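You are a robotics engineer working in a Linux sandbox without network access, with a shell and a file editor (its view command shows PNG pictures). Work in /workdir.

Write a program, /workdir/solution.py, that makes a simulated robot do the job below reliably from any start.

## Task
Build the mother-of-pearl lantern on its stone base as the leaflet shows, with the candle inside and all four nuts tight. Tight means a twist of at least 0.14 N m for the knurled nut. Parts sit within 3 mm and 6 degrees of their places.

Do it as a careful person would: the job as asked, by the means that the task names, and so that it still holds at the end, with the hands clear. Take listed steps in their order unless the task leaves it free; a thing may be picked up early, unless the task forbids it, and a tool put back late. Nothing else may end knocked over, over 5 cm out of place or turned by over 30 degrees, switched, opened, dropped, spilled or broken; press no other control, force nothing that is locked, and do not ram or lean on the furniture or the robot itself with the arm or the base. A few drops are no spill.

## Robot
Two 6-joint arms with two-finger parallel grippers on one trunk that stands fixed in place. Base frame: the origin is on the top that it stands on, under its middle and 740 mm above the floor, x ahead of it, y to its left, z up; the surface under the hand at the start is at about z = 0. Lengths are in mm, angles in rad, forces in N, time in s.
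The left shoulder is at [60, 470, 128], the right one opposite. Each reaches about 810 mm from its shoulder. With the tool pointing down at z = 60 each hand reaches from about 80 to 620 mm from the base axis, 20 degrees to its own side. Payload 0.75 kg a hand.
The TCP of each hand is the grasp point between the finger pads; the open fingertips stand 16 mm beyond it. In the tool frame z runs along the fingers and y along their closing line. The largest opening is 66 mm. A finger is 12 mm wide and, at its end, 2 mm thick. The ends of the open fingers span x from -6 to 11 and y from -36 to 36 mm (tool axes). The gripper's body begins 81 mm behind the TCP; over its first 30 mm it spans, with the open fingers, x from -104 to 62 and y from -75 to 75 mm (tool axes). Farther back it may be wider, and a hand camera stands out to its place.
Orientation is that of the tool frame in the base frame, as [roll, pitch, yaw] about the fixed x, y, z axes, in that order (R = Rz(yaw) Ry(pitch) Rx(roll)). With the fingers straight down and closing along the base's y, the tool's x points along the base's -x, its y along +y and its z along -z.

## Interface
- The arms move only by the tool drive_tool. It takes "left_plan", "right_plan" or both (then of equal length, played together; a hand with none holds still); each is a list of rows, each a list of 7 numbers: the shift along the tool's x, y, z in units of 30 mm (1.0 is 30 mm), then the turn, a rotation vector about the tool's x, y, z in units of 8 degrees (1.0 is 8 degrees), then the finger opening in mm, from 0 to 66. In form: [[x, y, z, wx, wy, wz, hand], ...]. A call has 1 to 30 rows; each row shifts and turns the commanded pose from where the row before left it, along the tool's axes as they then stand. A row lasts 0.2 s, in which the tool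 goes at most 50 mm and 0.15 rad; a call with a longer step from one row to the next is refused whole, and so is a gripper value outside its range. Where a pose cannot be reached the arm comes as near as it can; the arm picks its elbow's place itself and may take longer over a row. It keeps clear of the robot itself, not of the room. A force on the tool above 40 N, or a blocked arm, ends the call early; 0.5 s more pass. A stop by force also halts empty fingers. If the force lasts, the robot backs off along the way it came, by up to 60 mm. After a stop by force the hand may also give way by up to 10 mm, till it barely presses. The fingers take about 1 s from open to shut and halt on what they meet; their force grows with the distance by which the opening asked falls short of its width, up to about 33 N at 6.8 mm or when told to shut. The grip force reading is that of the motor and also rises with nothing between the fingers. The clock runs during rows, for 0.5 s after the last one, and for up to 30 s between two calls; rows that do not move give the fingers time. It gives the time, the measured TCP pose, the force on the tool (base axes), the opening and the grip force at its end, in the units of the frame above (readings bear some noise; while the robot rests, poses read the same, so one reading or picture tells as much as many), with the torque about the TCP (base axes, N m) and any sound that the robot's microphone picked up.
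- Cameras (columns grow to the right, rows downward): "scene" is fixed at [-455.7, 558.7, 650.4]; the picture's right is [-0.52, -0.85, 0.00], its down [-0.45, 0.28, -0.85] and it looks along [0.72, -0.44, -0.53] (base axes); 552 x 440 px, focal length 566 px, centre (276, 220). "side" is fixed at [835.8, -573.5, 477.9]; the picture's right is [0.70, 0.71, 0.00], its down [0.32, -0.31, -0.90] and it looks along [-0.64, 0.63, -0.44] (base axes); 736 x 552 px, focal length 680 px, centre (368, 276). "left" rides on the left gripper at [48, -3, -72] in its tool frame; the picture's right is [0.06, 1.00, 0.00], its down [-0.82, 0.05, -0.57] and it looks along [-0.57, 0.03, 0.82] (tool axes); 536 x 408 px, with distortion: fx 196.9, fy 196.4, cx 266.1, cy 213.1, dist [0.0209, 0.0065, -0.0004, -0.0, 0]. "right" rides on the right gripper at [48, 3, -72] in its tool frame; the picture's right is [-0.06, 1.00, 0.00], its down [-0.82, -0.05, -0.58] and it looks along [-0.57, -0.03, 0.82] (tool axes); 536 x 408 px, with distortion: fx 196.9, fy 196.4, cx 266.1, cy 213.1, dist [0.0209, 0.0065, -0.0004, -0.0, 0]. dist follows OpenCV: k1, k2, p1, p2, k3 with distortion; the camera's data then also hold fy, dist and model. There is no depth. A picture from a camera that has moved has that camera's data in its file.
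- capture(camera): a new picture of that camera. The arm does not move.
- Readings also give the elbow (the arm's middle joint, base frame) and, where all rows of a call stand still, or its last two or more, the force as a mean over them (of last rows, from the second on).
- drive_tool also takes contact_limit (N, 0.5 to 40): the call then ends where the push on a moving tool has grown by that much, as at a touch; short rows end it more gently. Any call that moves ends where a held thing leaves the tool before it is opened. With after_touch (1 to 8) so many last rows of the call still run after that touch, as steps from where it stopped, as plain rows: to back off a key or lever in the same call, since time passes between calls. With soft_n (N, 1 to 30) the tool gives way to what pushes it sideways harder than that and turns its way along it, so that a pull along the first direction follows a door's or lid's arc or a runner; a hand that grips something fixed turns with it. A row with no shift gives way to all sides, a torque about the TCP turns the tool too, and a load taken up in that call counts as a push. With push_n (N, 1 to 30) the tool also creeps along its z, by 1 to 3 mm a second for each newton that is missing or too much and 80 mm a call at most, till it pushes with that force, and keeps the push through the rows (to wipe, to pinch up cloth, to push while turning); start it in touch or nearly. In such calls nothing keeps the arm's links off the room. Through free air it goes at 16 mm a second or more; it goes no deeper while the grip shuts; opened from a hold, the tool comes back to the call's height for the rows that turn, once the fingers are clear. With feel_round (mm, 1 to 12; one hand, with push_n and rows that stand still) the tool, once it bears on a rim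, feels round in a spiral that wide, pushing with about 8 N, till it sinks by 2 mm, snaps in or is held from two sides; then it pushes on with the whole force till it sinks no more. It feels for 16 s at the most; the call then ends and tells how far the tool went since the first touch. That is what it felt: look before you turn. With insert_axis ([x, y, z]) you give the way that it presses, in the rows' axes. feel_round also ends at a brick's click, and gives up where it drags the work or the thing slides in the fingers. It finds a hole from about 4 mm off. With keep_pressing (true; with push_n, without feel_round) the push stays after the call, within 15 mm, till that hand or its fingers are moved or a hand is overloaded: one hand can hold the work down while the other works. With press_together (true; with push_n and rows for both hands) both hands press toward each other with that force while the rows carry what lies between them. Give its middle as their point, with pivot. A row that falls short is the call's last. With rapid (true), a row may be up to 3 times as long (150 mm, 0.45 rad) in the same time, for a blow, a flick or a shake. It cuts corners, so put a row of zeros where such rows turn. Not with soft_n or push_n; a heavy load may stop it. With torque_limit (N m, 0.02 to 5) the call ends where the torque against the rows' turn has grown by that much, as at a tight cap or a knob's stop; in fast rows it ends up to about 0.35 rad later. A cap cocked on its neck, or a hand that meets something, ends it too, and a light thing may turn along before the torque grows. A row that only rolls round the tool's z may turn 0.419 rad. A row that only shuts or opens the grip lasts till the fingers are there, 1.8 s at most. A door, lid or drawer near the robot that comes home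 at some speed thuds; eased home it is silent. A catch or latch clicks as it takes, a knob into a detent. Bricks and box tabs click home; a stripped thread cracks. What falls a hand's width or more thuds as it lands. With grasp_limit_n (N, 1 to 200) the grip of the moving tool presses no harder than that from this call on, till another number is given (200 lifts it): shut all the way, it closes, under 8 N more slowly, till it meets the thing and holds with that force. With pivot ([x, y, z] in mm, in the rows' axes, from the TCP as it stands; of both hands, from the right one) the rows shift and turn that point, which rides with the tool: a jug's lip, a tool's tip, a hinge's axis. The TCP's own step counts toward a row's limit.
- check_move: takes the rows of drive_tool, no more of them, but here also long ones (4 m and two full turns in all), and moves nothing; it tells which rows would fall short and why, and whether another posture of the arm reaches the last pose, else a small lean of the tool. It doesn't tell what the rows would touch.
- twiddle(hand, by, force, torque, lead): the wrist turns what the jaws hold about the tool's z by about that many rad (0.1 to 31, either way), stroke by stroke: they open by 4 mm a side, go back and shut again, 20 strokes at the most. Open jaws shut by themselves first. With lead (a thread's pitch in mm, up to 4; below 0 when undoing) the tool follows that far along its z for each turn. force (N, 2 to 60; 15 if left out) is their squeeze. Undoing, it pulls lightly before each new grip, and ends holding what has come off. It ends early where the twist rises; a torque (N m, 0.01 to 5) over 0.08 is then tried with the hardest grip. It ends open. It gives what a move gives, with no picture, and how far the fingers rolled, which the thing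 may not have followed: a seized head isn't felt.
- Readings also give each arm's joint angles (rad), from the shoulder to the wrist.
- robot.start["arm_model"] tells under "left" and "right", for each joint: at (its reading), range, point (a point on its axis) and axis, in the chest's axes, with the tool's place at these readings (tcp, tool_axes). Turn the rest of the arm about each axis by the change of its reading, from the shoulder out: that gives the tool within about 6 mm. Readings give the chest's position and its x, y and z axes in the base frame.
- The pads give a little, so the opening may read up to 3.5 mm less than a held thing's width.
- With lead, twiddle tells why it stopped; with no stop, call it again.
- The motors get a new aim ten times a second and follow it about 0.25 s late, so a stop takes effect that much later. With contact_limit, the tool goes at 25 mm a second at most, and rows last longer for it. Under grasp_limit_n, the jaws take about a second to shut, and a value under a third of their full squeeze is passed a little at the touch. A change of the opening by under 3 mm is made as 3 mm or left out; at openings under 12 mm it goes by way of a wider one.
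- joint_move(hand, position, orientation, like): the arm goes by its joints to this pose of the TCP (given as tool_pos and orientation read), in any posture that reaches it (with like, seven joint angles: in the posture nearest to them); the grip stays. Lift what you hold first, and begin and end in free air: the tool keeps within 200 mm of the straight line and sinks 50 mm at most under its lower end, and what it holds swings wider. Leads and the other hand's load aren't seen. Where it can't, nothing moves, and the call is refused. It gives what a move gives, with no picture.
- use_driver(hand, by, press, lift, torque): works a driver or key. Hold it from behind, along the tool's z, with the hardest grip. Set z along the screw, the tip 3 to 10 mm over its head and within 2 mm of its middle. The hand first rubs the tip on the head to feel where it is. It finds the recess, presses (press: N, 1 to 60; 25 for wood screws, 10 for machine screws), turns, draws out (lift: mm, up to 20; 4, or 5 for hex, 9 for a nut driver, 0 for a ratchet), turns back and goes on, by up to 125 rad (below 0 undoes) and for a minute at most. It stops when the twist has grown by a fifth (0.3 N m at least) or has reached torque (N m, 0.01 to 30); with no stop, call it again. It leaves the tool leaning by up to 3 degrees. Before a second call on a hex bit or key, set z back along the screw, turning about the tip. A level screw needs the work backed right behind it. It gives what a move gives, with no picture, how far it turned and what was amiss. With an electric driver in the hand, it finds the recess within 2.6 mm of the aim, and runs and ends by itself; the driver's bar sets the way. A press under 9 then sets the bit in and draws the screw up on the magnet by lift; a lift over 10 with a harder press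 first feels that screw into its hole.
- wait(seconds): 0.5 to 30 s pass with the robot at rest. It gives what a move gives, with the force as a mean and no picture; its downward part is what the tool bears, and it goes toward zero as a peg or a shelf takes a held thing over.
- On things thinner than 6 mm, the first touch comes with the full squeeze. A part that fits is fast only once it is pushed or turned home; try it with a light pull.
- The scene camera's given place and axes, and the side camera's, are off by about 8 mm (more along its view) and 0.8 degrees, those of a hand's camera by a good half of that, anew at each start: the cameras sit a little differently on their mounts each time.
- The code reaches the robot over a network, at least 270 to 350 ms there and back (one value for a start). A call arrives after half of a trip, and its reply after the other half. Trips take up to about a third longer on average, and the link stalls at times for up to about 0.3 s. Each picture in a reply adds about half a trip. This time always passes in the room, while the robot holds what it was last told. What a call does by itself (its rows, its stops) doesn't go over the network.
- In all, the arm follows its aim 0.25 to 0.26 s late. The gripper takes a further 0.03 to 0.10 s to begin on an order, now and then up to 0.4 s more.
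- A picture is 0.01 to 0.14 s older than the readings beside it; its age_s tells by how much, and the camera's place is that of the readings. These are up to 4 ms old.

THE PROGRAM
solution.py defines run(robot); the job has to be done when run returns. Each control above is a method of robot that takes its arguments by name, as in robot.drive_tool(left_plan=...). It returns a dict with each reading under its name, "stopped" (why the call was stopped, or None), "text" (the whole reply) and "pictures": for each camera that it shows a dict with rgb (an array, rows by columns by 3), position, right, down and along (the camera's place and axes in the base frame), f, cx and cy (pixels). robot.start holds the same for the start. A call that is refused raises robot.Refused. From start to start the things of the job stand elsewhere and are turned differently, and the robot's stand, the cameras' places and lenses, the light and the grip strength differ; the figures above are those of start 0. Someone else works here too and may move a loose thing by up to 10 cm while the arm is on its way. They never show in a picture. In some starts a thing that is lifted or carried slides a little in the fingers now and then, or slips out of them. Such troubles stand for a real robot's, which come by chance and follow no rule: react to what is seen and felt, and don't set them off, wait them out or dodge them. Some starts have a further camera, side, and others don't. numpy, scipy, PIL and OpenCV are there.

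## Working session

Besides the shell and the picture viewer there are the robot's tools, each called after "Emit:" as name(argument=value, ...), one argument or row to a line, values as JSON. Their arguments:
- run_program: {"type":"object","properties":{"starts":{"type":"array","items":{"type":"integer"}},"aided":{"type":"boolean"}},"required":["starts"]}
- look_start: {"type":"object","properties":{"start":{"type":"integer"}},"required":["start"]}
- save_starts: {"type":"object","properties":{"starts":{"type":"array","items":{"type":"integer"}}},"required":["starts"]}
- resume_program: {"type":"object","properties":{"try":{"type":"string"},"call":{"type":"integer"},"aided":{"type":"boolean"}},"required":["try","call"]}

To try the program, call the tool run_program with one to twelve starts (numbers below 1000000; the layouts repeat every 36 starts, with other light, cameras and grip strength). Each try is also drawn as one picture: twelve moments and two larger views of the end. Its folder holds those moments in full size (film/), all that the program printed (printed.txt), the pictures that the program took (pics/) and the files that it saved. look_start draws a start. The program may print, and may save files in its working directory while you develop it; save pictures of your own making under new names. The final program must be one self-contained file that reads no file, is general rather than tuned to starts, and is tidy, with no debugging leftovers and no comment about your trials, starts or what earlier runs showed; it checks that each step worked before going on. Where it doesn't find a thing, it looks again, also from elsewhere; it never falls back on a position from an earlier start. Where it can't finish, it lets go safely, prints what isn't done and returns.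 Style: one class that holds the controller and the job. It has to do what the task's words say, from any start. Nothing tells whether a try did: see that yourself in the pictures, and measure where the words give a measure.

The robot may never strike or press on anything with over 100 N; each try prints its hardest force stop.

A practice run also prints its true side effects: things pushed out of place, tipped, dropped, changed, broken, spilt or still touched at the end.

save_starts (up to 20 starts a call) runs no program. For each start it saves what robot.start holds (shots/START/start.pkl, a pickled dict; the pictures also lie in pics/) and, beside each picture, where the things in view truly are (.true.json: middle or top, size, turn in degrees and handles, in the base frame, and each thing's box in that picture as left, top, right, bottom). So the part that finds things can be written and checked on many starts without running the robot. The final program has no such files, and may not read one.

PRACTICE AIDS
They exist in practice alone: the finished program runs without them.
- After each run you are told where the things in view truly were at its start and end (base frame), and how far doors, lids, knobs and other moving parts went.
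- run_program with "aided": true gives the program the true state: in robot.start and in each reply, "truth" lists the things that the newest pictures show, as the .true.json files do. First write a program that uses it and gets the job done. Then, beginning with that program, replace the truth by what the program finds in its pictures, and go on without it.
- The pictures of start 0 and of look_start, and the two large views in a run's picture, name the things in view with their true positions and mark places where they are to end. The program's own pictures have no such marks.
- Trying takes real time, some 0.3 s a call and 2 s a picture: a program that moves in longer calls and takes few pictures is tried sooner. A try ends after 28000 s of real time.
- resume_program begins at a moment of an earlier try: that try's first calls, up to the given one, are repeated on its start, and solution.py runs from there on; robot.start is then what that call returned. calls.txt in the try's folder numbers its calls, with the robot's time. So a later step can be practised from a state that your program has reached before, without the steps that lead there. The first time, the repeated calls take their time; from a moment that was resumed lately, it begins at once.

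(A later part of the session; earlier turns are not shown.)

```bash
cd /workdir && wc -l src/*.py && cat src/a_geometry.py src/b_shapes.py
```

```text
  145 src/a_geometry.py
  258 src/b_shapes.py
  208 src/c_pictures.py
  192 src/d_filter.py
  119 src/e_seeing.py
  132 src/f_motion.py
   86 src/g_planning.py
  142 src/h_handling.py
 1282 total
"""Builds the mother-of-pearl lantern with two soft arms and their hand cameras.

One Kalman filter holds the errors of both arms and the poses of all things.
It is fed by matching the edges of simple solid models in the hand pictures.
Grasps are planned against the same models, and a part that one arm cannot
take all the way is set down for the other. Units are mm, rad, N and s.
"""
import itertools
from types import SimpleNamespace as Record

import cv2
import numpy as np
from numpy.linalg import inv, norm
from scipy.spatial import ConvexHull
from scipy.spatial.transform import Rotation

DEG = np.pi / 180


# ---------------------------------------------------------------- poses

def shift(x=0.0, y=0.0, z=0.0):
    pose = np.eye(4)
    pose[:3, 3] = x, y, z
    return pose


def spin(axis, angle):
    """A turn about the axis x (0), y (1) or z (2)."""
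    i, j = (axis + 1) % 3, (axis + 2) % 3
    pose = np.eye(4)
    pose[i, i] = pose[j, j] = np.cos(angle)
    pose[j, i], pose[i, j] = np.sin(angle), -np.sin(angle)
    return pose


def motion(step):
    """The pose for a shift and a rotation vector."""
    pose = shift(*step[:3])
    pose[:3, :3] = cv2.Rodrigues(np.array(step[3:], float))[0]
    return pose


def step_of(pose):
    return np.r_[pose[:3, 3], Rotation.from_matrix(pose[:3, :3]).as_rotvec()]


def carry(pose, points):
    return np.asarray(points, float) @ pose[:3, :3].T + pose[:3, 3]


def adjoint(pose):
    """Takes a small motion in the pose's own axes to the outer axes."""
    turn = pose[:3, :3]
    return np.block([[turn, np.cross(pose[:3, 3], turn.T).T], [np.zeros((3, 3)), turn]])


def wrap(angle):
    return (angle + np.pi) % (2 * np.pi) - np.pi


# ---------------------------------------------------------------- arms

SHOULDERS = {"left": np.array([60.0, 470.0, 128.0]), "right": np.array([60.0, -470.0, 128.0])}
JOINT_SIGNS = {"left": np.array([-1, 1, 1, -1, 1, -1]), "right": np.ones(6)}
CAMERA_MOUNTS = {"left": motion([47.9, -3.0, -71.1, -0.4908, -0.4618, 1.4584]),
                 "right": motion([47.9, 2.8, -72.1, -0.4692, -0.4986, 1.5752])}
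UPPER_ARM, ELBOW_BEND = np.hypot(60, 300), np.arctan2(60, 300)
FOREARM, HAND = 300.0, 199.8
JOINT_AXES = (2, 1, 1, 2, 1, 2)
LINKS = (shift(), shift(60, 0, 300), shift(z=FOREARM), shift(), shift(), shift(z=HAND))
JOINT_LOW = np.array([-2.9, -1.5, 0.42, -2.0, 0.35, -2.95])
JOINT_HIGH = np.array([2.9, 1.15, 2.85, 2.0, 2.12, 2.95])

# How far a joint's command has to lead it: a constant, a part per kg m of load, and the same two toward its travel.
LEADS = np.array([[0, 0, 2.5, 0], [-4.8, -24.6, 7.8, 13.9], [-4, 0, 8, 0], [0, 0, 3.5, 0], [0, -60, 3.5, 0], [0, 0, 2.5, 0]]) * 1e-3
LEAD_SPREAD = np.diag([3e-3, 4e-3, 2e-3, 3e-3])


def chain(side, joints):
    """The frames of the six joints and, last, of the tool."""
    frames, pose = [], shift(*SHOULDERS[side])
    for axis, angle, link in zip(JOINT_AXES, joints, LINKS):
        frames.append(pose)
        pose = pose @ spin(axis, angle) @ link
    return frames + [pose]


def joints_for(side, tool, least_bend=0.0):
    """Joint angles for a tool pose; out of reach, the elbow comes out with its least bend."""
    wrist = tool[:3, 3] - HAND * tool[:3, 2] - SHOULDERS[side]
    cosine = (wrist @ wrist - UPPER_ARM ** 2 - FOREARM ** 2) / (2 * UPPER_ARM * FOREARM)
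    bend = np.arccos(np.clip(cosine, -1, np.cos(least_bend)))
    waist = np.arctan2(wrist[1], wrist[0])
    shoulder = (np.arctan2(norm(wrist[:2]), wrist[2]) - ELBOW_BEND
                - np.arctan2(FOREARM * np.sin(bend), UPPER_ARM + FOREARM * np.cos(bend)))
    rest = (spin(2, waist) @ spin(1, shoulder + bend + ELBOW_BEND))[:3, :3].T @ tool[:3, :3]
    return np.array([waist, shoulder, bend + ELBOW_BEND, np.arctan2(rest[1, 2], rest[0, 2]),
                     np.arccos(np.clip(rest[2, 2], -1, 1)), np.arctan2(rest[2, 1], -rest[2, 0])])


def joint_twists(frames):
    axes = np.array([frame[:3, axis] for frame, axis in zip(frames, JOINT_AXES)])
    return np.hstack([np.cross([frame[:3, 3] for frame in frames[:6]], axes), axes]).T


def gravity_load(frames):
    """The arm's own weight about each joint, in kg m."""
    elbow, wrist, tool = frames[2][:3, 3], frames[4][:3, 3], frames[6]
    masses = np.array([1.0, 0.6, 0.3, 0.7])
    centres = np.array([elbow, (elbow + wrist) / 2, wrist, tool[:3, 3] - 110 * tool[:3, 2]])
    twists = joint_twists(frames)
    rise = twists[2][:, None] + np.outer(twists[3], centres[:, 1]) - np.outer(twists[4], centres[:, 0])
    beyond = np.arange(4) >= np.array([0, 0, 1, 2, 3, 3])[:, None]
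    return -(rise * beyond) @ masses / 1000



def lead_terms(side, joints, way):
    load = gravity_load(chain(side, joints))
    return np.c_[np.ones(6), load, way, way * abs(load)]


def raised(side, joints, rise):
    """Joint angles that lift the tool, drawing it in where the reach ends."""
    lifted = joints_for(side, shift(z=rise) @ chain(side, joints)[6], JOINT_LOW[2] - ELBOW_BEND)
    return np.clip(lifted, JOINT_LOW, JOINT_HIGH) if rise else joints


def stride_between(side, first, second):
    """The length of a move in mm; a turn counts as the way of a point 220 mm from its axis."""
    step = step_of(inv(chain(side, first)[6]) @ chain(side, second)[6])
    return max(norm(step[:3]), 220 * norm(step[3:]), 150 * abs(second - first).max())


def outward_pose(side, reach, azimuth, height, tilt, roll):
    """A tool pose about a shoulder; the angles (degrees) count toward the other arm."""
    mirror = 1 if side == "right" else -1
    return (shift(*SHOULDERS[side][:2]) @ spin(2, mirror * azimuth * DEG) @ shift(reach, 0, height)
            @ spin(1, np.pi - tilt * DEG) @ spin(2, mirror * roll * DEG))


SURVEY = [(440, 62, 280, 0, 0), (250, 100, 270, -10, 45), (330, 50, 270, -10, 0), (330, 50, 270, -10, -45),
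          (450, 30, 270, 15, 0), (400, 0, 270, 0, 45), (330, 0, 270, -10, 45), (180, -30, 270, -10, 0)]
PARKED = (220, -10, 280, -5, 0)

# ---------------------------------------------------------------- shapes

# Each material's range of warmth (log of red over blue), redness (the share of
# it that lies between red and green) and light (log, against the table).
ANY, DARK, EBONY, WOOD, PINE, BRASS, WAX, SHELL, INLAY, PAPER, PRINT, TABLE = range(12)
COLOURS = {
    DARK: ((-0.25, 0.17), (-9.0, 9.0), (-4.0, -0.50)),
    EBONY: ((0.12, 0.90), (0.36, 1.20), (-4.0, -0.42)),
    WOOD: ((0.47, 1.50), (0.41, 0.64), (-1.3, 0.40)),
    PINE: ((0.21, 0.55), (0.22, 0.46), (-0.9, 0.50)),
    BRASS: ((0.48, 4.00), (0.11, 0.37), (-1.5, 0.65)),
    WAX: ((0.22, 1.15), (-0.15, 0.19), (-0.7, 0.80)),
    SHELL: ((0.02, 0.33), (-9.0, 9.0), (-0.65, 0.50)),
    INLAY: ((0.38, 1.30), (0.39, 0.64), (-1.7, 0.05)),
    PAPER: ((0.00, 0.26), (-9.0, 9.0), (-0.75, 0.40)),
    PRINT: ((-0.10, 1.30), (-9.0, 9.0), (-3.0, -0.70)),
    TABLE: ((-0.40, 0.20), (-9.0, 9.0), (-1.1, 0.50)),
}


def rectangle(length, width, x=0.0, y=0.0):
    return np.array([[-1, -1], [1, -1], [1, 1], [-1, 1]]) * [length / 2, width / 2] + [x, y]


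def circle(radius, x=0.0, y=0.0, count=24):
    angles = np.arange(count) * 2 * np.pi / count
    return radius * np.c_[np.cos(angles), np.sin(angles)] + [x, y]


def level(outline, z):
    return np.c_[outline, np.full(len(outline), z)]


def lines(starts, ends):
    return [("edges", pair) for pair in np.stack([starts, ends], 1).astype(float)]


def loop(outline, z):
    return lines(level(outline, z), np.roll(level(outline, z), -1, 0))


def ring(radius, z, x=0.0, y=0.0):
    count = 24 if radius > 8 else 10
    return loop(circle(radius / np.cos(np.pi / count), x, y, count), z)


def solid(corners, material):
    corners = np.array(corners, float)
    planes = ConvexHull(corners).equations
    planes = planes[np.unique(planes.round(4) + 0.0, axis=0, return_index=True)[1]]
    touching = abs(corners @ planes[:, :3].T + planes[:, 3]) < 1e-3
    rims = [np.linspace(corners[i], corners[j], int(norm(corners[i] - corners[j]) / 5) + 2)
            for i, j in itertools.combinations(range(len(corners)), 2) if (touching[i] & touching[j]).sum() > 1]
    centre = corners.mean(0)
    return [("solids", Record(corners=corners, planes=planes, material=material, centre=centre,
                              radius=norm(corners - centre, axis=1).max(),
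                              rim=np.unique(np.vstack(rims).round(2), axis=0)))]


def prism(outline, bottom, top, material):
    return solid(np.vstack([level(outline, bottom), level(outline, top)]), material)


def block(outline, bottom, top, material):
    """A prism with all its edges."""
    return (prism(outline, bottom, top, material) + loop(outline, bottom) + loop(outline, top)
            + lines(level(outline, bottom), level(outline, top)))


def lathe(profile, material, x=0.0, y=0.0):
    """A convex turned part, from (radius, height) pairs."""
    count = 12 if max(profile)[0] > 5 else 6
    return (solid(np.vstack([level(circle(r, x, y, count), z) for r, z in profile]), material)
            + [("cones", (x, y, *low, *high)) for low, high in zip(profile, profile[1:])])


def shape(pieces):
    parts = {key: [value for kind, value in pieces if kind == key] for key in ("edges", "cones", "solids")}
    corners = np.vstack([piece.corners for piece in parts["solids"]])
    centre = (corners.min(0) + corners.max(0)) / 2
    return Record(edges=np.reshape(parts["edges"], (-1, 2, 3)), cones=parts["cones"], solids=parts["solids"],
                  corners=corners, centre=centre, radius=norm(corners - centre, axis=1).max(),
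                  rim=np.vstack([piece.rim for piece in parts["solids"]]))


def outline_from(form, eye):
    """The edges of a shape, with the silhouettes of its round parts as seen from eye."""
    edges = [form.edges]
    for x, y, r0, z0, r1, z1 in form.cones:
        ratio = (r0 + (r1 - r0) * (eye[2] - z0) / (z1 - z0)) / (np.hypot(eye[0] - x, eye[1] - y) + 1e-6)
        if abs(ratio) < 1:
            for angle in np.arctan2(eye[1] - y, eye[0] - x) + np.arccos(ratio) * np.array([-1, 1]):
                c, s = np.cos(angle), np.sin(angle)
                edges.append([[[x + r0 * c, y + r0 * s, z0], [x + r1 * c, y + r1 * s, z1]]])
    return np.concatenate(edges)


DECK, ROD_TIP, RODS = 35.8, 153.5, rectangle(88, 88)


def base_shape():
    pieces = prism(rectangle(146, 146), 0, 24, DARK) + block(rectangle(124, 124), 24, DECK, WOOD) + ring(23.75, DECK)
    for x, y in RODS:
        pieces += (loop(rectangle(23.3, 23.3, x, y), DECK) + ring(2, ROD_TIP, x, y)
                   + lathe([(2.9, DECK), (2.9, ROD_TIP - 2), (2, ROD_TIP)], BRASS, x, y))
    return shape(pieces)


def post_shape():
    side = level([[11, -11], [11, -3.5], [7, -3.5], [7, 3.5], [11, 3.5]], 0)
    grooved = np.vstack([carry(spin(2, k * np.pi / 2), side)[:, :2] for k in range(4)])
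    square = rectangle(22, 22)
    return shape(prism(square, 0, 104, EBONY) + loop(grooved, 104) + ring(3.6, 104)
                 + [edge for k, edge in enumerate(loop(grooved, 0)) if k % 5 in (0, 4)]
                 + lines(level(square, 0), level(square, 104)))


def frame_shape():
    pieces = block(rectangle(120, 120), 0, 10, WOOD) + ring(25.7, 10)
    return shape(pieces + [edge for x, y in RODS for edge in ring(3.55, 10, x, y)])


def leaflet_shape():
    """A board that leans back, on its props, with the two dark drawings of its bottom row."""
    def on_board(outline, depth):
        return carry(spin(1, 30 * DEG), np.c_[np.full(len(outline), depth), outline])

    board, drawings = rectangle(421, 301, 0, 155.5), [rectangle(68, 66.5, -125, 52), circle(31, 26, 52, 6)]
    pieces = solid(np.vstack([on_board(board, 0), level(rectangle(190, 421, 100), 0)]), PAPER)
    for outline in drawings:
        pieces += solid(np.vstack([on_board(outline, -0.3), on_board(outline, 0)]), PRINT)
    for outline in (board, drawings[0]):
        pieces += lines(on_board(outline, -0.3), np.roll(on_board(outline, -0.3), -1, 0))
    return shape(pieces)


def finger_shape(sign):
    outer, inner = [(7.6, 3.2, 16), (17.8, 23.3, -33)], [(-1.1, -0.3, 16), (-20.7, 5.25, -35)]
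    blade = outer + inner + [(-1.5, 3.2, 16), (-13, 23.3, -33), (7.6, -0.3, 16), (19, 5.25, -35)]
    knuckle = [(x, y, z) for y, z, xs in ((5.3, -35, (-21, 22)), (23, -33, (-16, 18)), (28, -43, (-22, 24)),
                                          (28, -57, (-24, 26)), (7, -57, (-27, 30)), (6.5, -45, (-27, 30))) for x in xs]
    outer, inner, blade, knuckle = (np.array(points) * [1, sign, 1] for points in (outer, inner, blade, knuckle))
    return shape(solid(blade, DARK) + solid(knuckle, DARK) + prism(rectangle(44, 22, 0, 18 * sign), -77, -57, DARK)
                 + lines([outer[0], inner[0]], [outer.mean(0), inner[1]]))


SHAPES = {
    "base": base_shape(),
    "leaflet": leaflet_shape(),
    "post rack": shape(block(rectangle(50, 220), 0, 12, PINE)),
    "panel rack": shape(block(rectangle(92, 190), 0, 18, PINE)),
    "pane rack": shape(block(rectangle(92, 190), 0, 18, PINE)),
    "post": post_shape(),
    "panel": shape(block(rectangle(72, 4), 0, 40, INLAY)),
    "pane": shape(block(rectangle(72, 4), 0, 58, SHELL)),
    "frame": frame_shape(),
    "cup": shape(lathe([(23, 0), (23, 20)], BRASS) + ring(23, 0) + ring(23, 20) + ring(19.1, 20)),
    "candle": shape(lathe([(18, 0), (18, 40)], WAX) + ring(18, 0) + ring(18, 40)),
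    "cowl": shape(lathe([(24, 0), (24, 10)], WOOD) + lathe([(36, 10), (36, 12), (7, 30)], WOOD) + ring(36, 11)
                  + lathe([(6, 30), (9.2, 37), (7.6, 47.5), (4.7, 51)], EBONY) + ring(4.7, 51)),
    "nut": shape(lathe([(7, 0), (7, 8)], BRASS) + lathe([(10.8, 8), (10.8, 17), (5, 19.5)], BRASS)
                 + ring(7, 0) + ring(10.8, 8) + ring(10.8, 17)),
}
FINGERS = {sign: finger_shape(sign) for sign in (-1, 1)}
PALM = shape(prism(rectangle(62, 150), -130, -76, DARK) + prism(rectangle(20, 20, 52), -110, -69, DARK)
             + prism(rectangle(70, 42, -69), -135, -88, DARK) + lathe([(35, -230), (35, -130)], DARK))

# What each rack holds: the kind of part, the pitch and the height of the part's foot.
RACKS = {"post rack": ("post", 54, 12), "panel rack": ("panel", 46, 5), "pane rack": ("pane", 46, 5)}

# How a thing is searched for: its telling material and the turns (degrees) to begin with; a round thing has one.
QUARTER, HALF = (0, 22, 45, 68), range(0, 180, 20)
LOOKS = {"base": (WOOD, QUARTER), "leaflet": (PRINT, (-12, 0, 12)), "post rack": (PINE, HALF),
         "panel rack": (PINE, HALF), "pane rack": (PINE, HALF), "frame": (WOOD, QUARTER), "cowl": (WOOD, (0,)),
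         "candle": (WAX, (0,)), "cup": (BRASS, (0,)), "nut": (BRASS, (0,)),
         "post": (EBONY, QUARTER), "panel": (INLAY, HALF), "pane": (SHELL, HALF)}
RESTS = {kind: [shift()] for kind in SHAPES} | {"frame": [shift(z=14)]}


def rack_slots(kind):
    _, pitch, foot = RACKS[kind]
    return [shift(0, pitch * (k - 1.5), foot) for k in range(4)]



FIXTURES = shape(lathe([(50, 0), (50, 75)], DARK) + lathe([(30, 75), (30, 600)], DARK)
                 + [piece for x, y, _ in SHOULDERS.values()
                    for piece in lathe([(105, 0), (105, 25)], DARK, x, y) + lathe([(75, 25), (75, 130)], DARK, x, y)])


def pack(scene):
    """The solids of (shape, pose) pairs, laid out for quick distances."""
    pieces = [Record(planes=piece.planes @ inv(pose), corners=carry(pose, piece.corners), rim=carry(pose, piece.rim))
              for form, pose in scene for piece in form.solids]
    planes, corners = [piece.planes for piece in pieces], [piece.corners for piece in pieces]
    return Record(pieces=pieces, planes=np.vstack(planes), corners=np.vstack(corners),
                  first_planes=np.cumsum([0, *map(len, planes)])[:-1], first_corners=np.cumsum([0, *map(len, corners)])[:-1])


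def clearance(mover, pose, world, enough):
    """The gap between a pack in a pose and another pack, or a value of at least `enough`."""
    def heights(planes, place, points):
        planes = planes @ place
        return planes[:, :3] @ points.T + planes[:, 3:]

    def parted(first, place, second):
        lowest = np.minimum.reduceat(heights(first.planes, place, second.corners), second.first_corners, 1)
        return np.maximum.reduceat(lowest, first.first_planes, 0)

    back = inv(pose)
    bounds = np.maximum(parted(mover, back, world), parted(world, pose, mover).T)
    for index in np.argsort(bounds, axis=None):
        i, j = divmod(index, bounds.shape[1])
        if bounds[i, j] >= enough or enough < -2:
            break
        own, other = mover.pieces[i], world.pieces[j]
        near = min(heights(own.planes, back, other.rim).max(0).min(), heights(other.planes, pose, own.rim).max(0).min())
        enough = min(enough, max(near, bounds[i, j]))
    return enough


# ---------------------------------------------------------------- the parts and their places

def grasps(point, width, tilts, gap=7.0, ahead=2.0, beyond=0.0):
    """Ways to hold a part across its y: a place on the pads (ahead of and beyond the TCP) comes to a point of it."""
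    return [Record(tool=shift(*point) @ spin(1, np.pi - tilt * DEG) @ shift(-ahead, 0, -beyond), width=width,
                   opening=min(width + 2 * gap, 66.0), cost=cost) for tilt, cost in tilts.items()]


def turns_about_z(count):
    return [spin(2, k * 2 * np.pi / count) for k in range(count)]


POST_FOOT, POST_TOP = 33.7, 137.7
LEANING = {0: 0.3, 12: 0.0, 24: 0.4, 36: 1.5, -12: 1.0}

# In the leaflet's order. Seats are in the base's frame; gates are the heights above a seat at which the part has to
# find an opening; the guide is the kind of part that forms that opening; a part may slide its last mm (drop) by itself.
PARTS = {
    "cup": Record(grasps=grasps((0, 0, 25), 46, {0: 0, -5: 0.2, 5: 0.2}), likes=turns_about_z(24),
                  seats=[shift(z=30)], gates=[5.8], guide=None, drop=0),
    "candle": Record(grasps=grasps((0, 0, 38), 36, {0: 0, -7: 0.2, 7: 0.1}), likes=turns_about_z(24),
                     seats=[shift(z=34)], gates=[16], guide="cup", drop=0),
    "post": Record(grasps=grasps((0, 0, 91), 22, LEANING), likes=turns_about_z(4),
                   seats=[shift(x, y, POST_FOOT) for x, y in RODS], gates=[ROD_TIP - POST_FOOT], guide=None, drop=0),
    "panel": Record(grasps=grasps((0, 0, 42), 4, {0: 0, -6: 0.1, 12: 0.3, 24: 0.6, 36: 1.5}, 8), likes=turns_about_z(2),
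                    seats=[turn @ shift(0, 44, DECK) for turn in turns_about_z(4)], gates=[POST_TOP - DECK], guide="post", drop=16),
    "pane": Record(grasps=grasps((0, 0, 54), 4, LEANING, 8), likes=turns_about_z(2),
                   seats=[turn @ shift(0, 44, DECK + 40) for turn in turns_about_z(4)], gates=[POST_TOP - DECK - 40],
                   guide="post", drop=0),
    "frame": Record(grasps=grasps((0, 42.6, 2.5), 35, {0: 0, 12: 0.3, 24: 1.0}, 7, 3, 15), likes=turns_about_z(4),
                    seats=[shift(z=POST_TOP)], gates=[ROD_TIP - POST_TOP], guide=None, drop=0),
    "nut": Record(grasps=grasps((0, 0, 20), 21.6, {0: 0, 4: 1.5, 15: 1.0}, ahead=0), likes=turns_about_z(24),
                  seats=[shift(x, y, POST_TOP + 10) for x, y in RODS], gates=[ROD_TIP - POST_TOP - 10], guide=None, drop=0),
    "cowl": Record(grasps=grasps((0, 0, 34), 18.4, {0: 0, 12: 0.2, 24: 1.0}, 7, 1, 14), likes=turns_about_z(24),
                   seats=[shift(z=POST_TOP)], gates=[10], guide="frame", drop=0),
}
```

```bash
cd /workdir && cat src/c_pictures.py src/d_filter.py
```

```text
# ---------------------------------------------------------------- pictures

def camera_pose(picture):
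    pose = shift(*picture["position"])
    u, _, v = np.linalg.svd(np.column_stack([picture["right"], picture["down"], picture["along"]]))
    pose[:3, :3] = u @ v
    return pose


def develop(picture):
    """Straightens a picture and rates each pixel's likeness to each material."""
    lens = np.array([[picture["f"], 0, picture["cx"]], [0, picture.get("fy", picture["f"]), picture["cy"]], [0, 0, 1]])
    height, width = picture["rgb"].shape[:2]
    u, v = cv2.initUndistortRectifyMap(lens, np.array(picture.get("dist", [0] * 5), float), None, lens,
                                       (width, height), cv2.CV_32FC1)
    rgb = cv2.remap(np.asarray(picture["rgb"], np.float32), u, v, cv2.INTER_CUBIC, borderMode=cv2.BORDER_REPLICATE)
    red, green, blue = cv2.split(np.log(np.maximum(cv2.GaussianBlur(rgb, (0, 0), 0.7), 0) + 8))
    tones = np.stack([red - blue, red - green, green])
    grey = (abs(tones[0] - 0.05) < 0.15) & (abs(tones[1]) < 0.1) & (green > 4.7)
    table = np.median(tones[:, grey], 1) if grey.sum() > 2000 else (0.05, 0.0, 5.3)
    warmth, red_part, light = (tone - float(middle) for tone, middle in zip(tones, table))
    tones = warmth, red_part / np.maximum(warmth, 0.1), light
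    likeness = np.zeros((len(COLOURS) + 1, height, width), np.float32)
    for material, ranges in COLOURS.items():
        inside = [np.minimum(tone - low, high - tone) / soft for tone, (low, high), soft in zip(tones, ranges, (0.16, 0.08, 0.3))]
        likeness[material] = np.clip(np.minimum.reduce(inside) + 0.5, 0, 1)
    return Record(rgb=rgb, likeness=likeness, valid=(u > 1) & (u < width - 2) & (v > 3) & (v < height - 2),
                  focal=lens.diagonal()[:2], centre=lens[:2, 2], size=np.array([width, height]))


def project(view, points):
    return view.centre + view.focal * points[..., :2] / np.maximum(points[..., 2:], 1e-3)


def pixel(view, places):
    """Row and column indices of picture places, kept within the picture."""
    index = np.clip(np.rint(places), 0, view.size - 1).astype(int)
    return index[..., 1], index[..., 0]


def cast(view, places, scene):
    """Depth and material of what (shape, pose in the camera) pairs show at picture places."""
    rays = np.c_[(places - view.centre) / view.focal, np.ones(len(places))]
    units = rays / norm(rays, axis=1, keepdims=True)
    depth, material = np.full(len(rays), np.inf), np.full(len(rays), ANY)
    for form, pose in scene:
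        eye = -pose[:3, 3] @ pose[:3, :3]
        for piece in form.solids:
            towards = pose[:3, :3] @ (piece.centre - eye)
            clear = towards @ towards - piece.radius ** 2
            near = np.flatnonzero(units @ towards > (np.sqrt(clear) if clear > 0 else -np.inf))
            if len(near):
                slope = piece.planes[:, :3] @ (rays[near] @ pose[:3, :3]).T
                slope[abs(slope) < 1e-9] = 1e-9
                cross = -(piece.planes[:, :3] @ eye + piece.planes[:, 3])[:, None] / slope
                enter, leave = np.where(slope < 0, cross, -1e9).max(0), np.where(slope > 0, cross, 1e9).min(0)
                hit = (enter > 0) & (enter < leave) & (enter < depth[near])
                depth[near[hit]], material[near[hit]] = enter[hit], piece.material
    return depth, material


def paint(view, scene, canvas, origin=(0, 0), scale=1.0):
    """Draws the materials of (shape, pose in the camera) pairs, later ones on top."""
    for form, pose in scene:
        for piece in form.solids:
            corners = carry(pose, piece.corners)
            if corners[:, 2].min() < 5:
                corners = carry(pose, piece.rim)
                corners = corners[corners[:, 2] > 5]
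            if len(corners) > 2:
                hull = cv2.convexHull(np.rint((project(view, corners) - origin) * scale * 16).astype(np.int32))
                cv2.fillConvexPoly(canvas, hull, int(piece.material), cv2.LINE_8, 4)
    return canvas


def edge_samples(view, form, pose):
    """Points along a shape's edges, some 5 pixels apart, with their normals in the picture."""
    edges = carry(pose, outline_from(form, inv(pose)[:3, 3]))
    span = edges[:, 1] - edges[:, 0]
    counts = np.clip(norm(span, axis=1) * view.focal[0] / np.maximum(edges[:, :, 2].mean(1), 30) / 5, 1, 40).astype(int)
    which = np.repeat(np.arange(len(edges)), counts)
    share = (np.arange(len(which)) - np.repeat(np.cumsum(counts) - counts, counts) + 0.5) / counts[which]
    points = edges[which, 0] + share[:, None] * span[which]
    places = project(view, points)
    along = (project(view, points + 0.01 * span[which] / counts[which, None]) - places) * 100
    length = norm(along, axis=1) + 1e-9
    keep = ((points[:, 2] > 15) & (length > 0.5) & (places > 2).all(1) & (places < view.size - 3).all(1)
            & view.valid[pixel(view, places)])
    normals = np.c_[-along[:, 1], along[:, 0]] / length[:, None]
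    return points[keep], places[keep], normals[keep], np.minimum(length[keep] / 5, 1)


def edge_candidates(view, places, normals, sides, reach):
    """Offsets and merits of the likeliest edges across each sample, given the materials on its two sides."""
    steps = np.arange(-reach - 3, reach + 3.1, 0.5)
    across = places[:, None] + steps[:, None] * normals[:, None]
    profile = 0
    for aside in (-1.3, 0, 1.3):
        where = (across + aside * normals[:, None, ::-1] * [1, -1]).astype(np.float32)
        profile = profile + cv2.remap(view.rgb, where, None, cv2.INTER_CUBIC, borderMode=cv2.BORDER_REPLICATE) / 3
    slope = norm(cv2.filter2D(profile, -1, np.array([[-0.1, -0.35, -0.5, 0, 0.5, 0.35, 0.1]]) * 2 / 3), axis=2)
    index = pixel(view, across)
    before, after = (view.likeness[(side[:, None], *index)] for side in sides)
    fit_before = np.where(sides[0][:, None] == ANY, 1 - after, before)[:, :-8]
    fit_after = np.where(sides[1][:, None] == ANY, 1 - before, after)[:, 8:]
    left, middle, right = slope[:, 3:-5], slope[:, 4:-4], slope[:, 5:-3]
    merit = ((middle > left) & (middle >= right)) * view.valid[index][:, 4:-4] * middle ** 2 / (middle ** 2 + 12 ** 2)
    merit = merit * (0.3 + 0.7 * fit_before) * (0.3 + 0.7 * fit_after)
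    offsets = steps[4:-4] + 0.25 * np.clip((left - right) / (left - 2 * middle + right - 1e-6), -1, 1)
    best = np.argsort(-merit, axis=1)[:, :3 + int(reach) // 5]
    return np.take_along_axis(offsets, best, 1), np.take_along_axis(merit, best, 1)


def settle_edges(edges, guess, blurs):
    """Moves an estimate (in units of its own spread) to where the edges agree; gives it with its worth."""
    for blur in blurs:
        miss = edges.offsets - (edges.gain @ guess)[:, None]
        votes = edges.merits * np.exp(-0.5 * (miss / blur) ** 2)
        total = votes.sum(1) + 0.12
        weight = edges.weights / total / max(blur, 0.8) ** 2
        certainty = np.eye(len(guess)) + edges.gain.T @ (edges.gain * (weight * votes.sum(1))[:, None])
        guess = guess + np.linalg.solve(certainty, edges.gain.T @ (weight * (votes * miss).sum(1)) - guess)
    return Record(guess=guess, certainty=certainty, support=votes.max(1),
                  worth=edges.weights @ np.log(total) - 0.5 * guess @ guess)


def match_edges(edges, spread, rng):
    """The best agreement of the edges within the estimate's spread (in pixels)."""
    starts = np.zeros((1, edges.gain.shape[1]))
    blur = float(np.clip(spread / 3, 1.2, 3.5))
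    if spread > 1.2:
        _, sizes, ways = np.linalg.svd(edges.gain, full_matrices=False)
        ways = ways[:max(1, (sizes / np.sqrt(len(edges.gain)) > blur / 3).sum())]
        trials = rng.normal(0, 1.3, (600, len(ways))) @ ways
        some = slice(None, None, len(edges.gain) // 150 + 1)
        miss = edges.offsets[some] - (trials @ edges.gain[some].T)[:, :, None]
        worth = np.log((edges.merits[some] * np.exp(-0.5 * (miss / blur) ** 2)).max(2) + 0.12) @ edges.weights[some]
        starts = np.vstack([starts, trials[np.argsort(0.3 * (trials ** 2).sum(1) - worth)[:5]]])
    return max((settle_edges(edges, start, np.geomspace(blur, 0.7, 9)) for start in starts), key=lambda fit: fit.worth)



BORDER = 60


def unexplained(view, scene):
    """At half size and with a border: how much each pixel speaks for each material, and where nothing known is."""
    size = tuple(view.size // 2)
    free = (cv2.dilate(paint(view, scene, np.zeros(size[::-1], np.uint8), 0.5, 0.5), np.ones((3, 3))) == 0) & view.valid[::2, ::2]
    evidence = np.array([1.6 * cv2.resize(layer, size, interpolation=cv2.INTER_AREA) - 0.6 for layer in view.likeness])
    return np.pad(evidence * free, ((0, 0), (BORDER, BORDER), (BORDER, BORDER))), np.pad(free, BORDER)


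def rate_pose(view, search, pose):
    """How well a thing in a pose covers its materials, with bare table around it; up to 1."""
    pose = search.to_camera @ pose
    places = project(view, carry(pose, search.corners)) / 2 + BORDER
    left, top = np.clip(places.min(0) - 4, 0, np.array(search.free.shape[::-1]) - 1).astype(int)
    right, bottom = np.clip(places.max(0) + 6, (left + 1, top + 1), search.free.shape[::-1]).astype(int)
    drawn = paint(view, [(form, pose @ slot) for form, slot in search.members],
                  np.zeros((bottom - top, right - left), np.uint8), (np.array([left, top]) - BORDER) * 2 + 0.5, 0.5)
    window, free = search.evidence[:, top:bottom, left:right], search.free[top:bottom, left:right]
    sums = np.bincount(drawn.ravel(), np.take_along_axis(window, drawn[None], 0).ravel(), len(window))
    counts = np.bincount(drawn[free], minlength=len(window))
    counts[search.telling] = np.count_nonzero(drawn == search.telling)
    if counts[search.telling] < 6:
        return -1.0
    roots = np.sqrt(counts[1:])
    around = (cv2.dilate(drawn, np.ones((7, 7))) > 0) & (cv2.dilate(drawn, np.ones((3, 3))) == 0)
    bare = window[TABLE][around].sum() / max(around.sum(), 1)
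    return (sums[1:] / np.maximum(roots, 1)).sum() / roots.sum() - 0.45 * (1 - bare)


def best_poses(view, search, rest, turns):
    """The best rated poses of a thing that rests on the table in a given way."""
    def pose_at(place):
        return shift(*place[:2]) @ spin(2, place[2]) @ rest

    def climb(place, worth):
        stride = np.array([grid / 2, grid / 2, 7 * DEG])
        while stride[0] > 1:
            tries = [place + sign * step for step in np.diag(stride)[:3 if len(turns) > 1 else 2] for sign in (-1, 1)]
            rates = [rate_pose(view, search, pose_at(other)) for other in tries]
            if max(rates) > worth + 1e-3:
                worth, place = max(rates), tries[int(np.argmax(rates))]
            else:
                stride = stride / 2
        return worth, pose_at(place)

    form = search.members[0][0]
    mark = max((piece for piece in form.solids if piece.material == search.telling), key=lambda piece: piece.radius)
    grid = float(np.clip(mark.radius / 3, 7, 22))
    spots = np.mgrid[-20:720:grid, -740:740:grid].reshape(2, -1).T
    marks = carry(search.to_camera, level(spots, carry(rest, mark.centre)[2]))
    rows, columns = pixel(view, project(view, marks))
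    smooth = cv2.blur(np.maximum(search.evidence[search.telling], 0), (int(grid / 2) | 1,) * 2)
    spots = spots[(smooth[rows // 2 + BORDER, columns // 2 + BORDER] > 0.3) & (marks[:, 2] > 60) & (norm(marks, axis=1) < 600)
                  & (rows % (view.size[1] - 1) > 0) & (columns % (view.size[0] - 1) > 0)]
    seeds = np.reshape([(*(spot - carry(spin(2, turn) @ rest, mark.centre)[:2]), turn)
                        for spot in spots for turn in turns], (-1, 3))
    rates = np.array([rate_pose(view, search, pose_at(seed)) for seed in seeds])
    found = []
    while len(found) < 4 and len(seeds) and rates.max() > 0.05:
        seed = seeds[rates.argmax()]
        found.append(climb(seed, rates.max()))
        rates[norm(seeds[:, :2] - seed[:2], axis=1) < 1.5 * grid] = -1
    return found

# ---------------------------------------------------------------- the robot and its job

MOUNT, OFFSET, FLEX, WANDER = slice(0, 6), slice(6, 12), slice(12, 18), slice(18, 24)
ARM_SPREAD = np.r_[[5.0] * 3, [0.6 * DEG] * 3, np.array([0.6, 1.0, 1.5, 2.5, 2.5, 2.5]) * DEG,
                   np.array([0, 2.0, 3.5, 12.0, 12.0, 0]) * DEG, np.array([0.6, 0.8, 1.0, 1.5, 1.5, 1.5]) * 1e-3]


class LanternBuilder:
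    """Controls both arms and builds the lantern."""

    def __init__(self, robot):
        self.robot = robot
        self.reading = robot.start
        self.rng = np.random.default_rng(0)
        self.covariance = np.zeros((0, 0))
        self.bodies = []
        self.arms = {side: self.new_arm(side) for side in SHOULDERS}
        for kind in LOOKS:
            for _ in PARTS[kind].seats if kind in PARTS else [None]:
                self.new_body(kind)
        self.base = self.all("base")[0]
        for kind, (held, _, _) in RACKS.items():
            for part, slot in zip(self.all(held), rack_slots(kind)):
                part.parent, part.local = self.all(kind)[0], slot
                self.covariance[part.states, part.states] = np.square([0.5, 0.5, 0.1, 0.5 * DEG, 0.3 * DEG, 0.5 * DEG])

    # ---- what is known about the arms and the things

    def new_states(self, spread):
        first = len(self.covariance)
        self.covariance = np.pad(self.covariance, (0, len(spread)))
        states = np.arange(first, first + len(spread))
        self.covariance[states, states] = np.square(spread)
        return states

    def new_arm(self, side):
        joints = self.read_joints(side)
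        return Record(name=side, kind="arm", side=side, states=self.new_states(ARM_SPREAD), errors=np.zeros(len(ARM_SPREAD)),
                      joints=joints, looked_from=joints, opening=66.0, grip=66.0, held=None, parked=False,
                      aim=None, way=np.zeros(6), leads=LEADS.copy(), lead_doubt=np.array([LEAD_SPREAD ** 2] * 6),
                      travelled=[], mount=CAMERA_MOUNTS[side])

    def new_body(self, kind):
        self.bodies.append(Record(name=f"{kind} {len(self.all(kind)) + 1}", kind=kind, form=SHAPES[kind], parent=None, local=None,
                                  states=self.new_states(np.zeros(6)), share=None, seat=None, last=None, width=0, regrip=False))

    def read_joints(self, side):
        return np.delete(self.reading[side + "_joint angles"], 2) * JOINT_SIGNS[side]

    @staticmethod
    def joint_errors(arm, joints):
        return arm.errors[OFFSET] + arm.errors[WANDER] + arm.errors[FLEX] * gravity_load(chain(arm.side, joints))

    def hand_pose(self, arm, joints):
        return chain(arm.side, joints + self.joint_errors(arm, joints))[6]

    def pose(self, thing):
        """The true pose of a hand or a body, as far as it is known."""
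        if thing is None:
            return np.eye(4)
        if thing.kind == "arm":
            return self.hand_pose(thing, thing.joints)
        return self.pose(thing.parent) @ thing.local

    def camera(self, arm):
        return self.pose(arm) @ arm.mount @ motion(arm.errors[MOUNT])

    def sensitivity(self, thing):
        """How a hand or a body moves with each of the filter's states."""
        rows = np.zeros((6, len(self.covariance)))
        if thing is not None and thing.kind == "arm":
            frames = chain(thing.side, thing.joints)
            rows[:, thing.states[OFFSET]] = rows[:, thing.states[WANDER]] = twists = joint_twists(frames)
            rows[:, thing.states[FLEX]] = twists * gravity_load(frames)
        elif thing is not None:
            rows += self.sensitivity(thing.parent)
            rows[:, thing.states] = adjoint(self.pose(thing))
        return rows

    def locate(self, body, parent, pose, spread, axes=None):
        """Starts a body's estimate afresh; the spread (mm and degrees) is along the axes of a given pose."""
        body.parent, body.local = parent, inv(self.pose(parent)) @ pose
        self.covariance[body.states, :] = self.covariance[:, body.states] = 0
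        self.loosen(body, spread, axes)

    def loosen(self, body, spread, axes=None):
        pose = self.pose(body)
        axes = shift(*carry(pose, body.form.centre)) if axes is None else axes
        root = adjoint(inv(pose) @ axes) * np.multiply(spread, [1, 1, 1, DEG, DEG, DEG])
        self.covariance[np.ix_(body.states, body.states)] += root @ root.T

    def known(self):
        return [body for body in self.bodies
                if body.local is not None and (body.parent is None or getattr(body.parent, "local", 0) is not None)]

    def belief(self):
        return (self.covariance.copy(), [arm.errors for arm in self.arms.values()],
                [(body.parent, body.local) for body in self.bodies])

    def believe(self, belief, correction=None):
        """Goes back to an earlier belief, with a correction of all states."""
        self.covariance = belief[0].copy()
        correction = np.zeros(len(self.covariance)) if correction is None else correction
        for arm, errors in zip(self.arms.values(), belief[1]):
            arm.errors = errors + correction[arm.states]
        for body, (parent, local) in zip(self.bodies, belief[2]):
            body.parent, body.local = parent, None if local is None else local @ motion(correction[body.states])

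    def age(self, arm):
        """Forgets the arm's passing errors as it moves on."""
        keep = 0.95 * np.exp(-norm(arm.joints - arm.looked_from) / 0.6)
        states = arm.states[WANDER]
        arm.errors = np.r_[arm.errors[:WANDER.start], keep * arm.errors[WANDER]]
        self.covariance[states, :] *= keep
        self.covariance[:, states] *= keep
        self.covariance[states, states] += (1 - keep ** 2) * ARM_SPREAD[WANDER] ** 2
        arm.looked_from = arm.joints

    # ---- seeing

    @staticmethod
    def fingers(arm, opening=None):
        """The fingers, as bodies that ride on the hand."""
        half = (arm.opening if opening is None else opening) / 2
        return [Record(kind="finger", form=form, parent=arm, local=shift(y=sign * half)) for sign, form in FINGERS.items()]

    def scene(self, view, bodies):
        to_camera = inv(self.camera(view.arm))
        return [(body.form, to_camera @ self.pose(body)) for body in bodies]

    def measure(self, view, bodies, roots):
        """The bodies' visible edges, their candidates in the picture and how they move with the estimate."""
        samples = [edge_samples(view, form, pose) for form, pose in self.scene(view, bodies)]
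        owner = np.repeat(np.arange(len(bodies)), [len(sample[0]) for sample in samples])
        points, places, normals, weights = (np.concatenate(column) for column in zip(*samples))
        depth, material = cast(view, np.vstack([places, places - 2 * normals, places + 2 * normals]),
                               self.scene(view, self.known() + self.fingers(view.arm)))
        depth, sides = depth.reshape(3, -1), material.reshape(3, -1)[1:]
        seen = (depth[0] > points[:, 2] - 1) & (depth[1:].min(0) > points[:, 2] - 25)
        if weights[seen].sum() < 3:
            return None
        owner, points, places, normals, weights = (a[seen] for a in (owner, points, places, normals, weights))
        pull = normals * view.focal / points[:, 2:]
        pull = np.c_[pull, -(pull * points[:, :2]).sum(1) / points[:, 2]]
        gain = np.einsum("ni,nik->nk", np.c_[pull, np.cross(points, pull)], roots[owner])
        spread = float(np.percentile(norm(gain, axis=1), 90))
        return Record(owner=owner, places=places, normals=normals, sides=sides[:, seen], weights=weights, gain=gain, spread=spread)

    def fit(self, view, bodies, least=0.25):
        """Corrects the estimate by the bodies' edges, if enough of them are found.

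        Gives the share of the expected edges that was found, or None where too few are in view.
        """
        arm, before = view.arm, self.belief()
        camera = self.camera(arm)
        own = self.sensitivity(arm)
        own[:, arm.states[MOUNT]] = adjoint(camera)
        relative = np.vstack([adjoint(inv(camera)) @ (self.sensitivity(arm if body.kind == "finger" else body) - own)
                              for body in bodies])
        sizes, ways = np.linalg.eigh(relative @ self.covariance @ relative.T)
        sizes, ways = np.sqrt(sizes[sizes > 1e-9]), ways[:, sizes > 1e-9]
        roots, spill = (ways * sizes).reshape(len(bodies), 6, -1), self.covariance @ relative.T @ ways / sizes
        guess = np.zeros(len(sizes))
        for body in bodies:
            body.share = None
        for attempt in range(4):
            edges = self.measure(view, bodies, roots)
            if edges is None:
                self.believe(before)
                return None
            reach = min(int(3 * edges.spread) + 3, 36) if attempt == 0 else 4
            edges.offsets, edges.merits = edge_candidates(view, edges.places, edges.normals, edges.sides, reach)
            edges.offsets += (edges.gain @ guess)[:, None]
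            match = (settle_edges(edges, guess, np.geomspace(1.5, 0.7, 6)) if attempt
                     else match_edges(edges, edges.spread, self.rng))
            moved, guess = abs(edges.gain @ (match.guess - guess)).max(), match.guess
            self.believe(before, spill @ guess)
            if moved < 1.2:
                break
        share = edges.weights @ match.support / edges.weights.sum()
        for index, body in enumerate(bodies):
            weights = edges.weights * (edges.owner == index)
            body.share = weights @ match.support / weights.sum() if weights.sum() > 3 else None
        self.trace(view, bodies, edges, match, share)  # DEV
        if share < least:
            self.believe(before)
        else:
            self.covariance -= spill @ (np.eye(len(guess)) - inv(match.certainty)) @ spill.T
            self.covariance = (self.covariance + self.covariance.T) / 2
        return share
```

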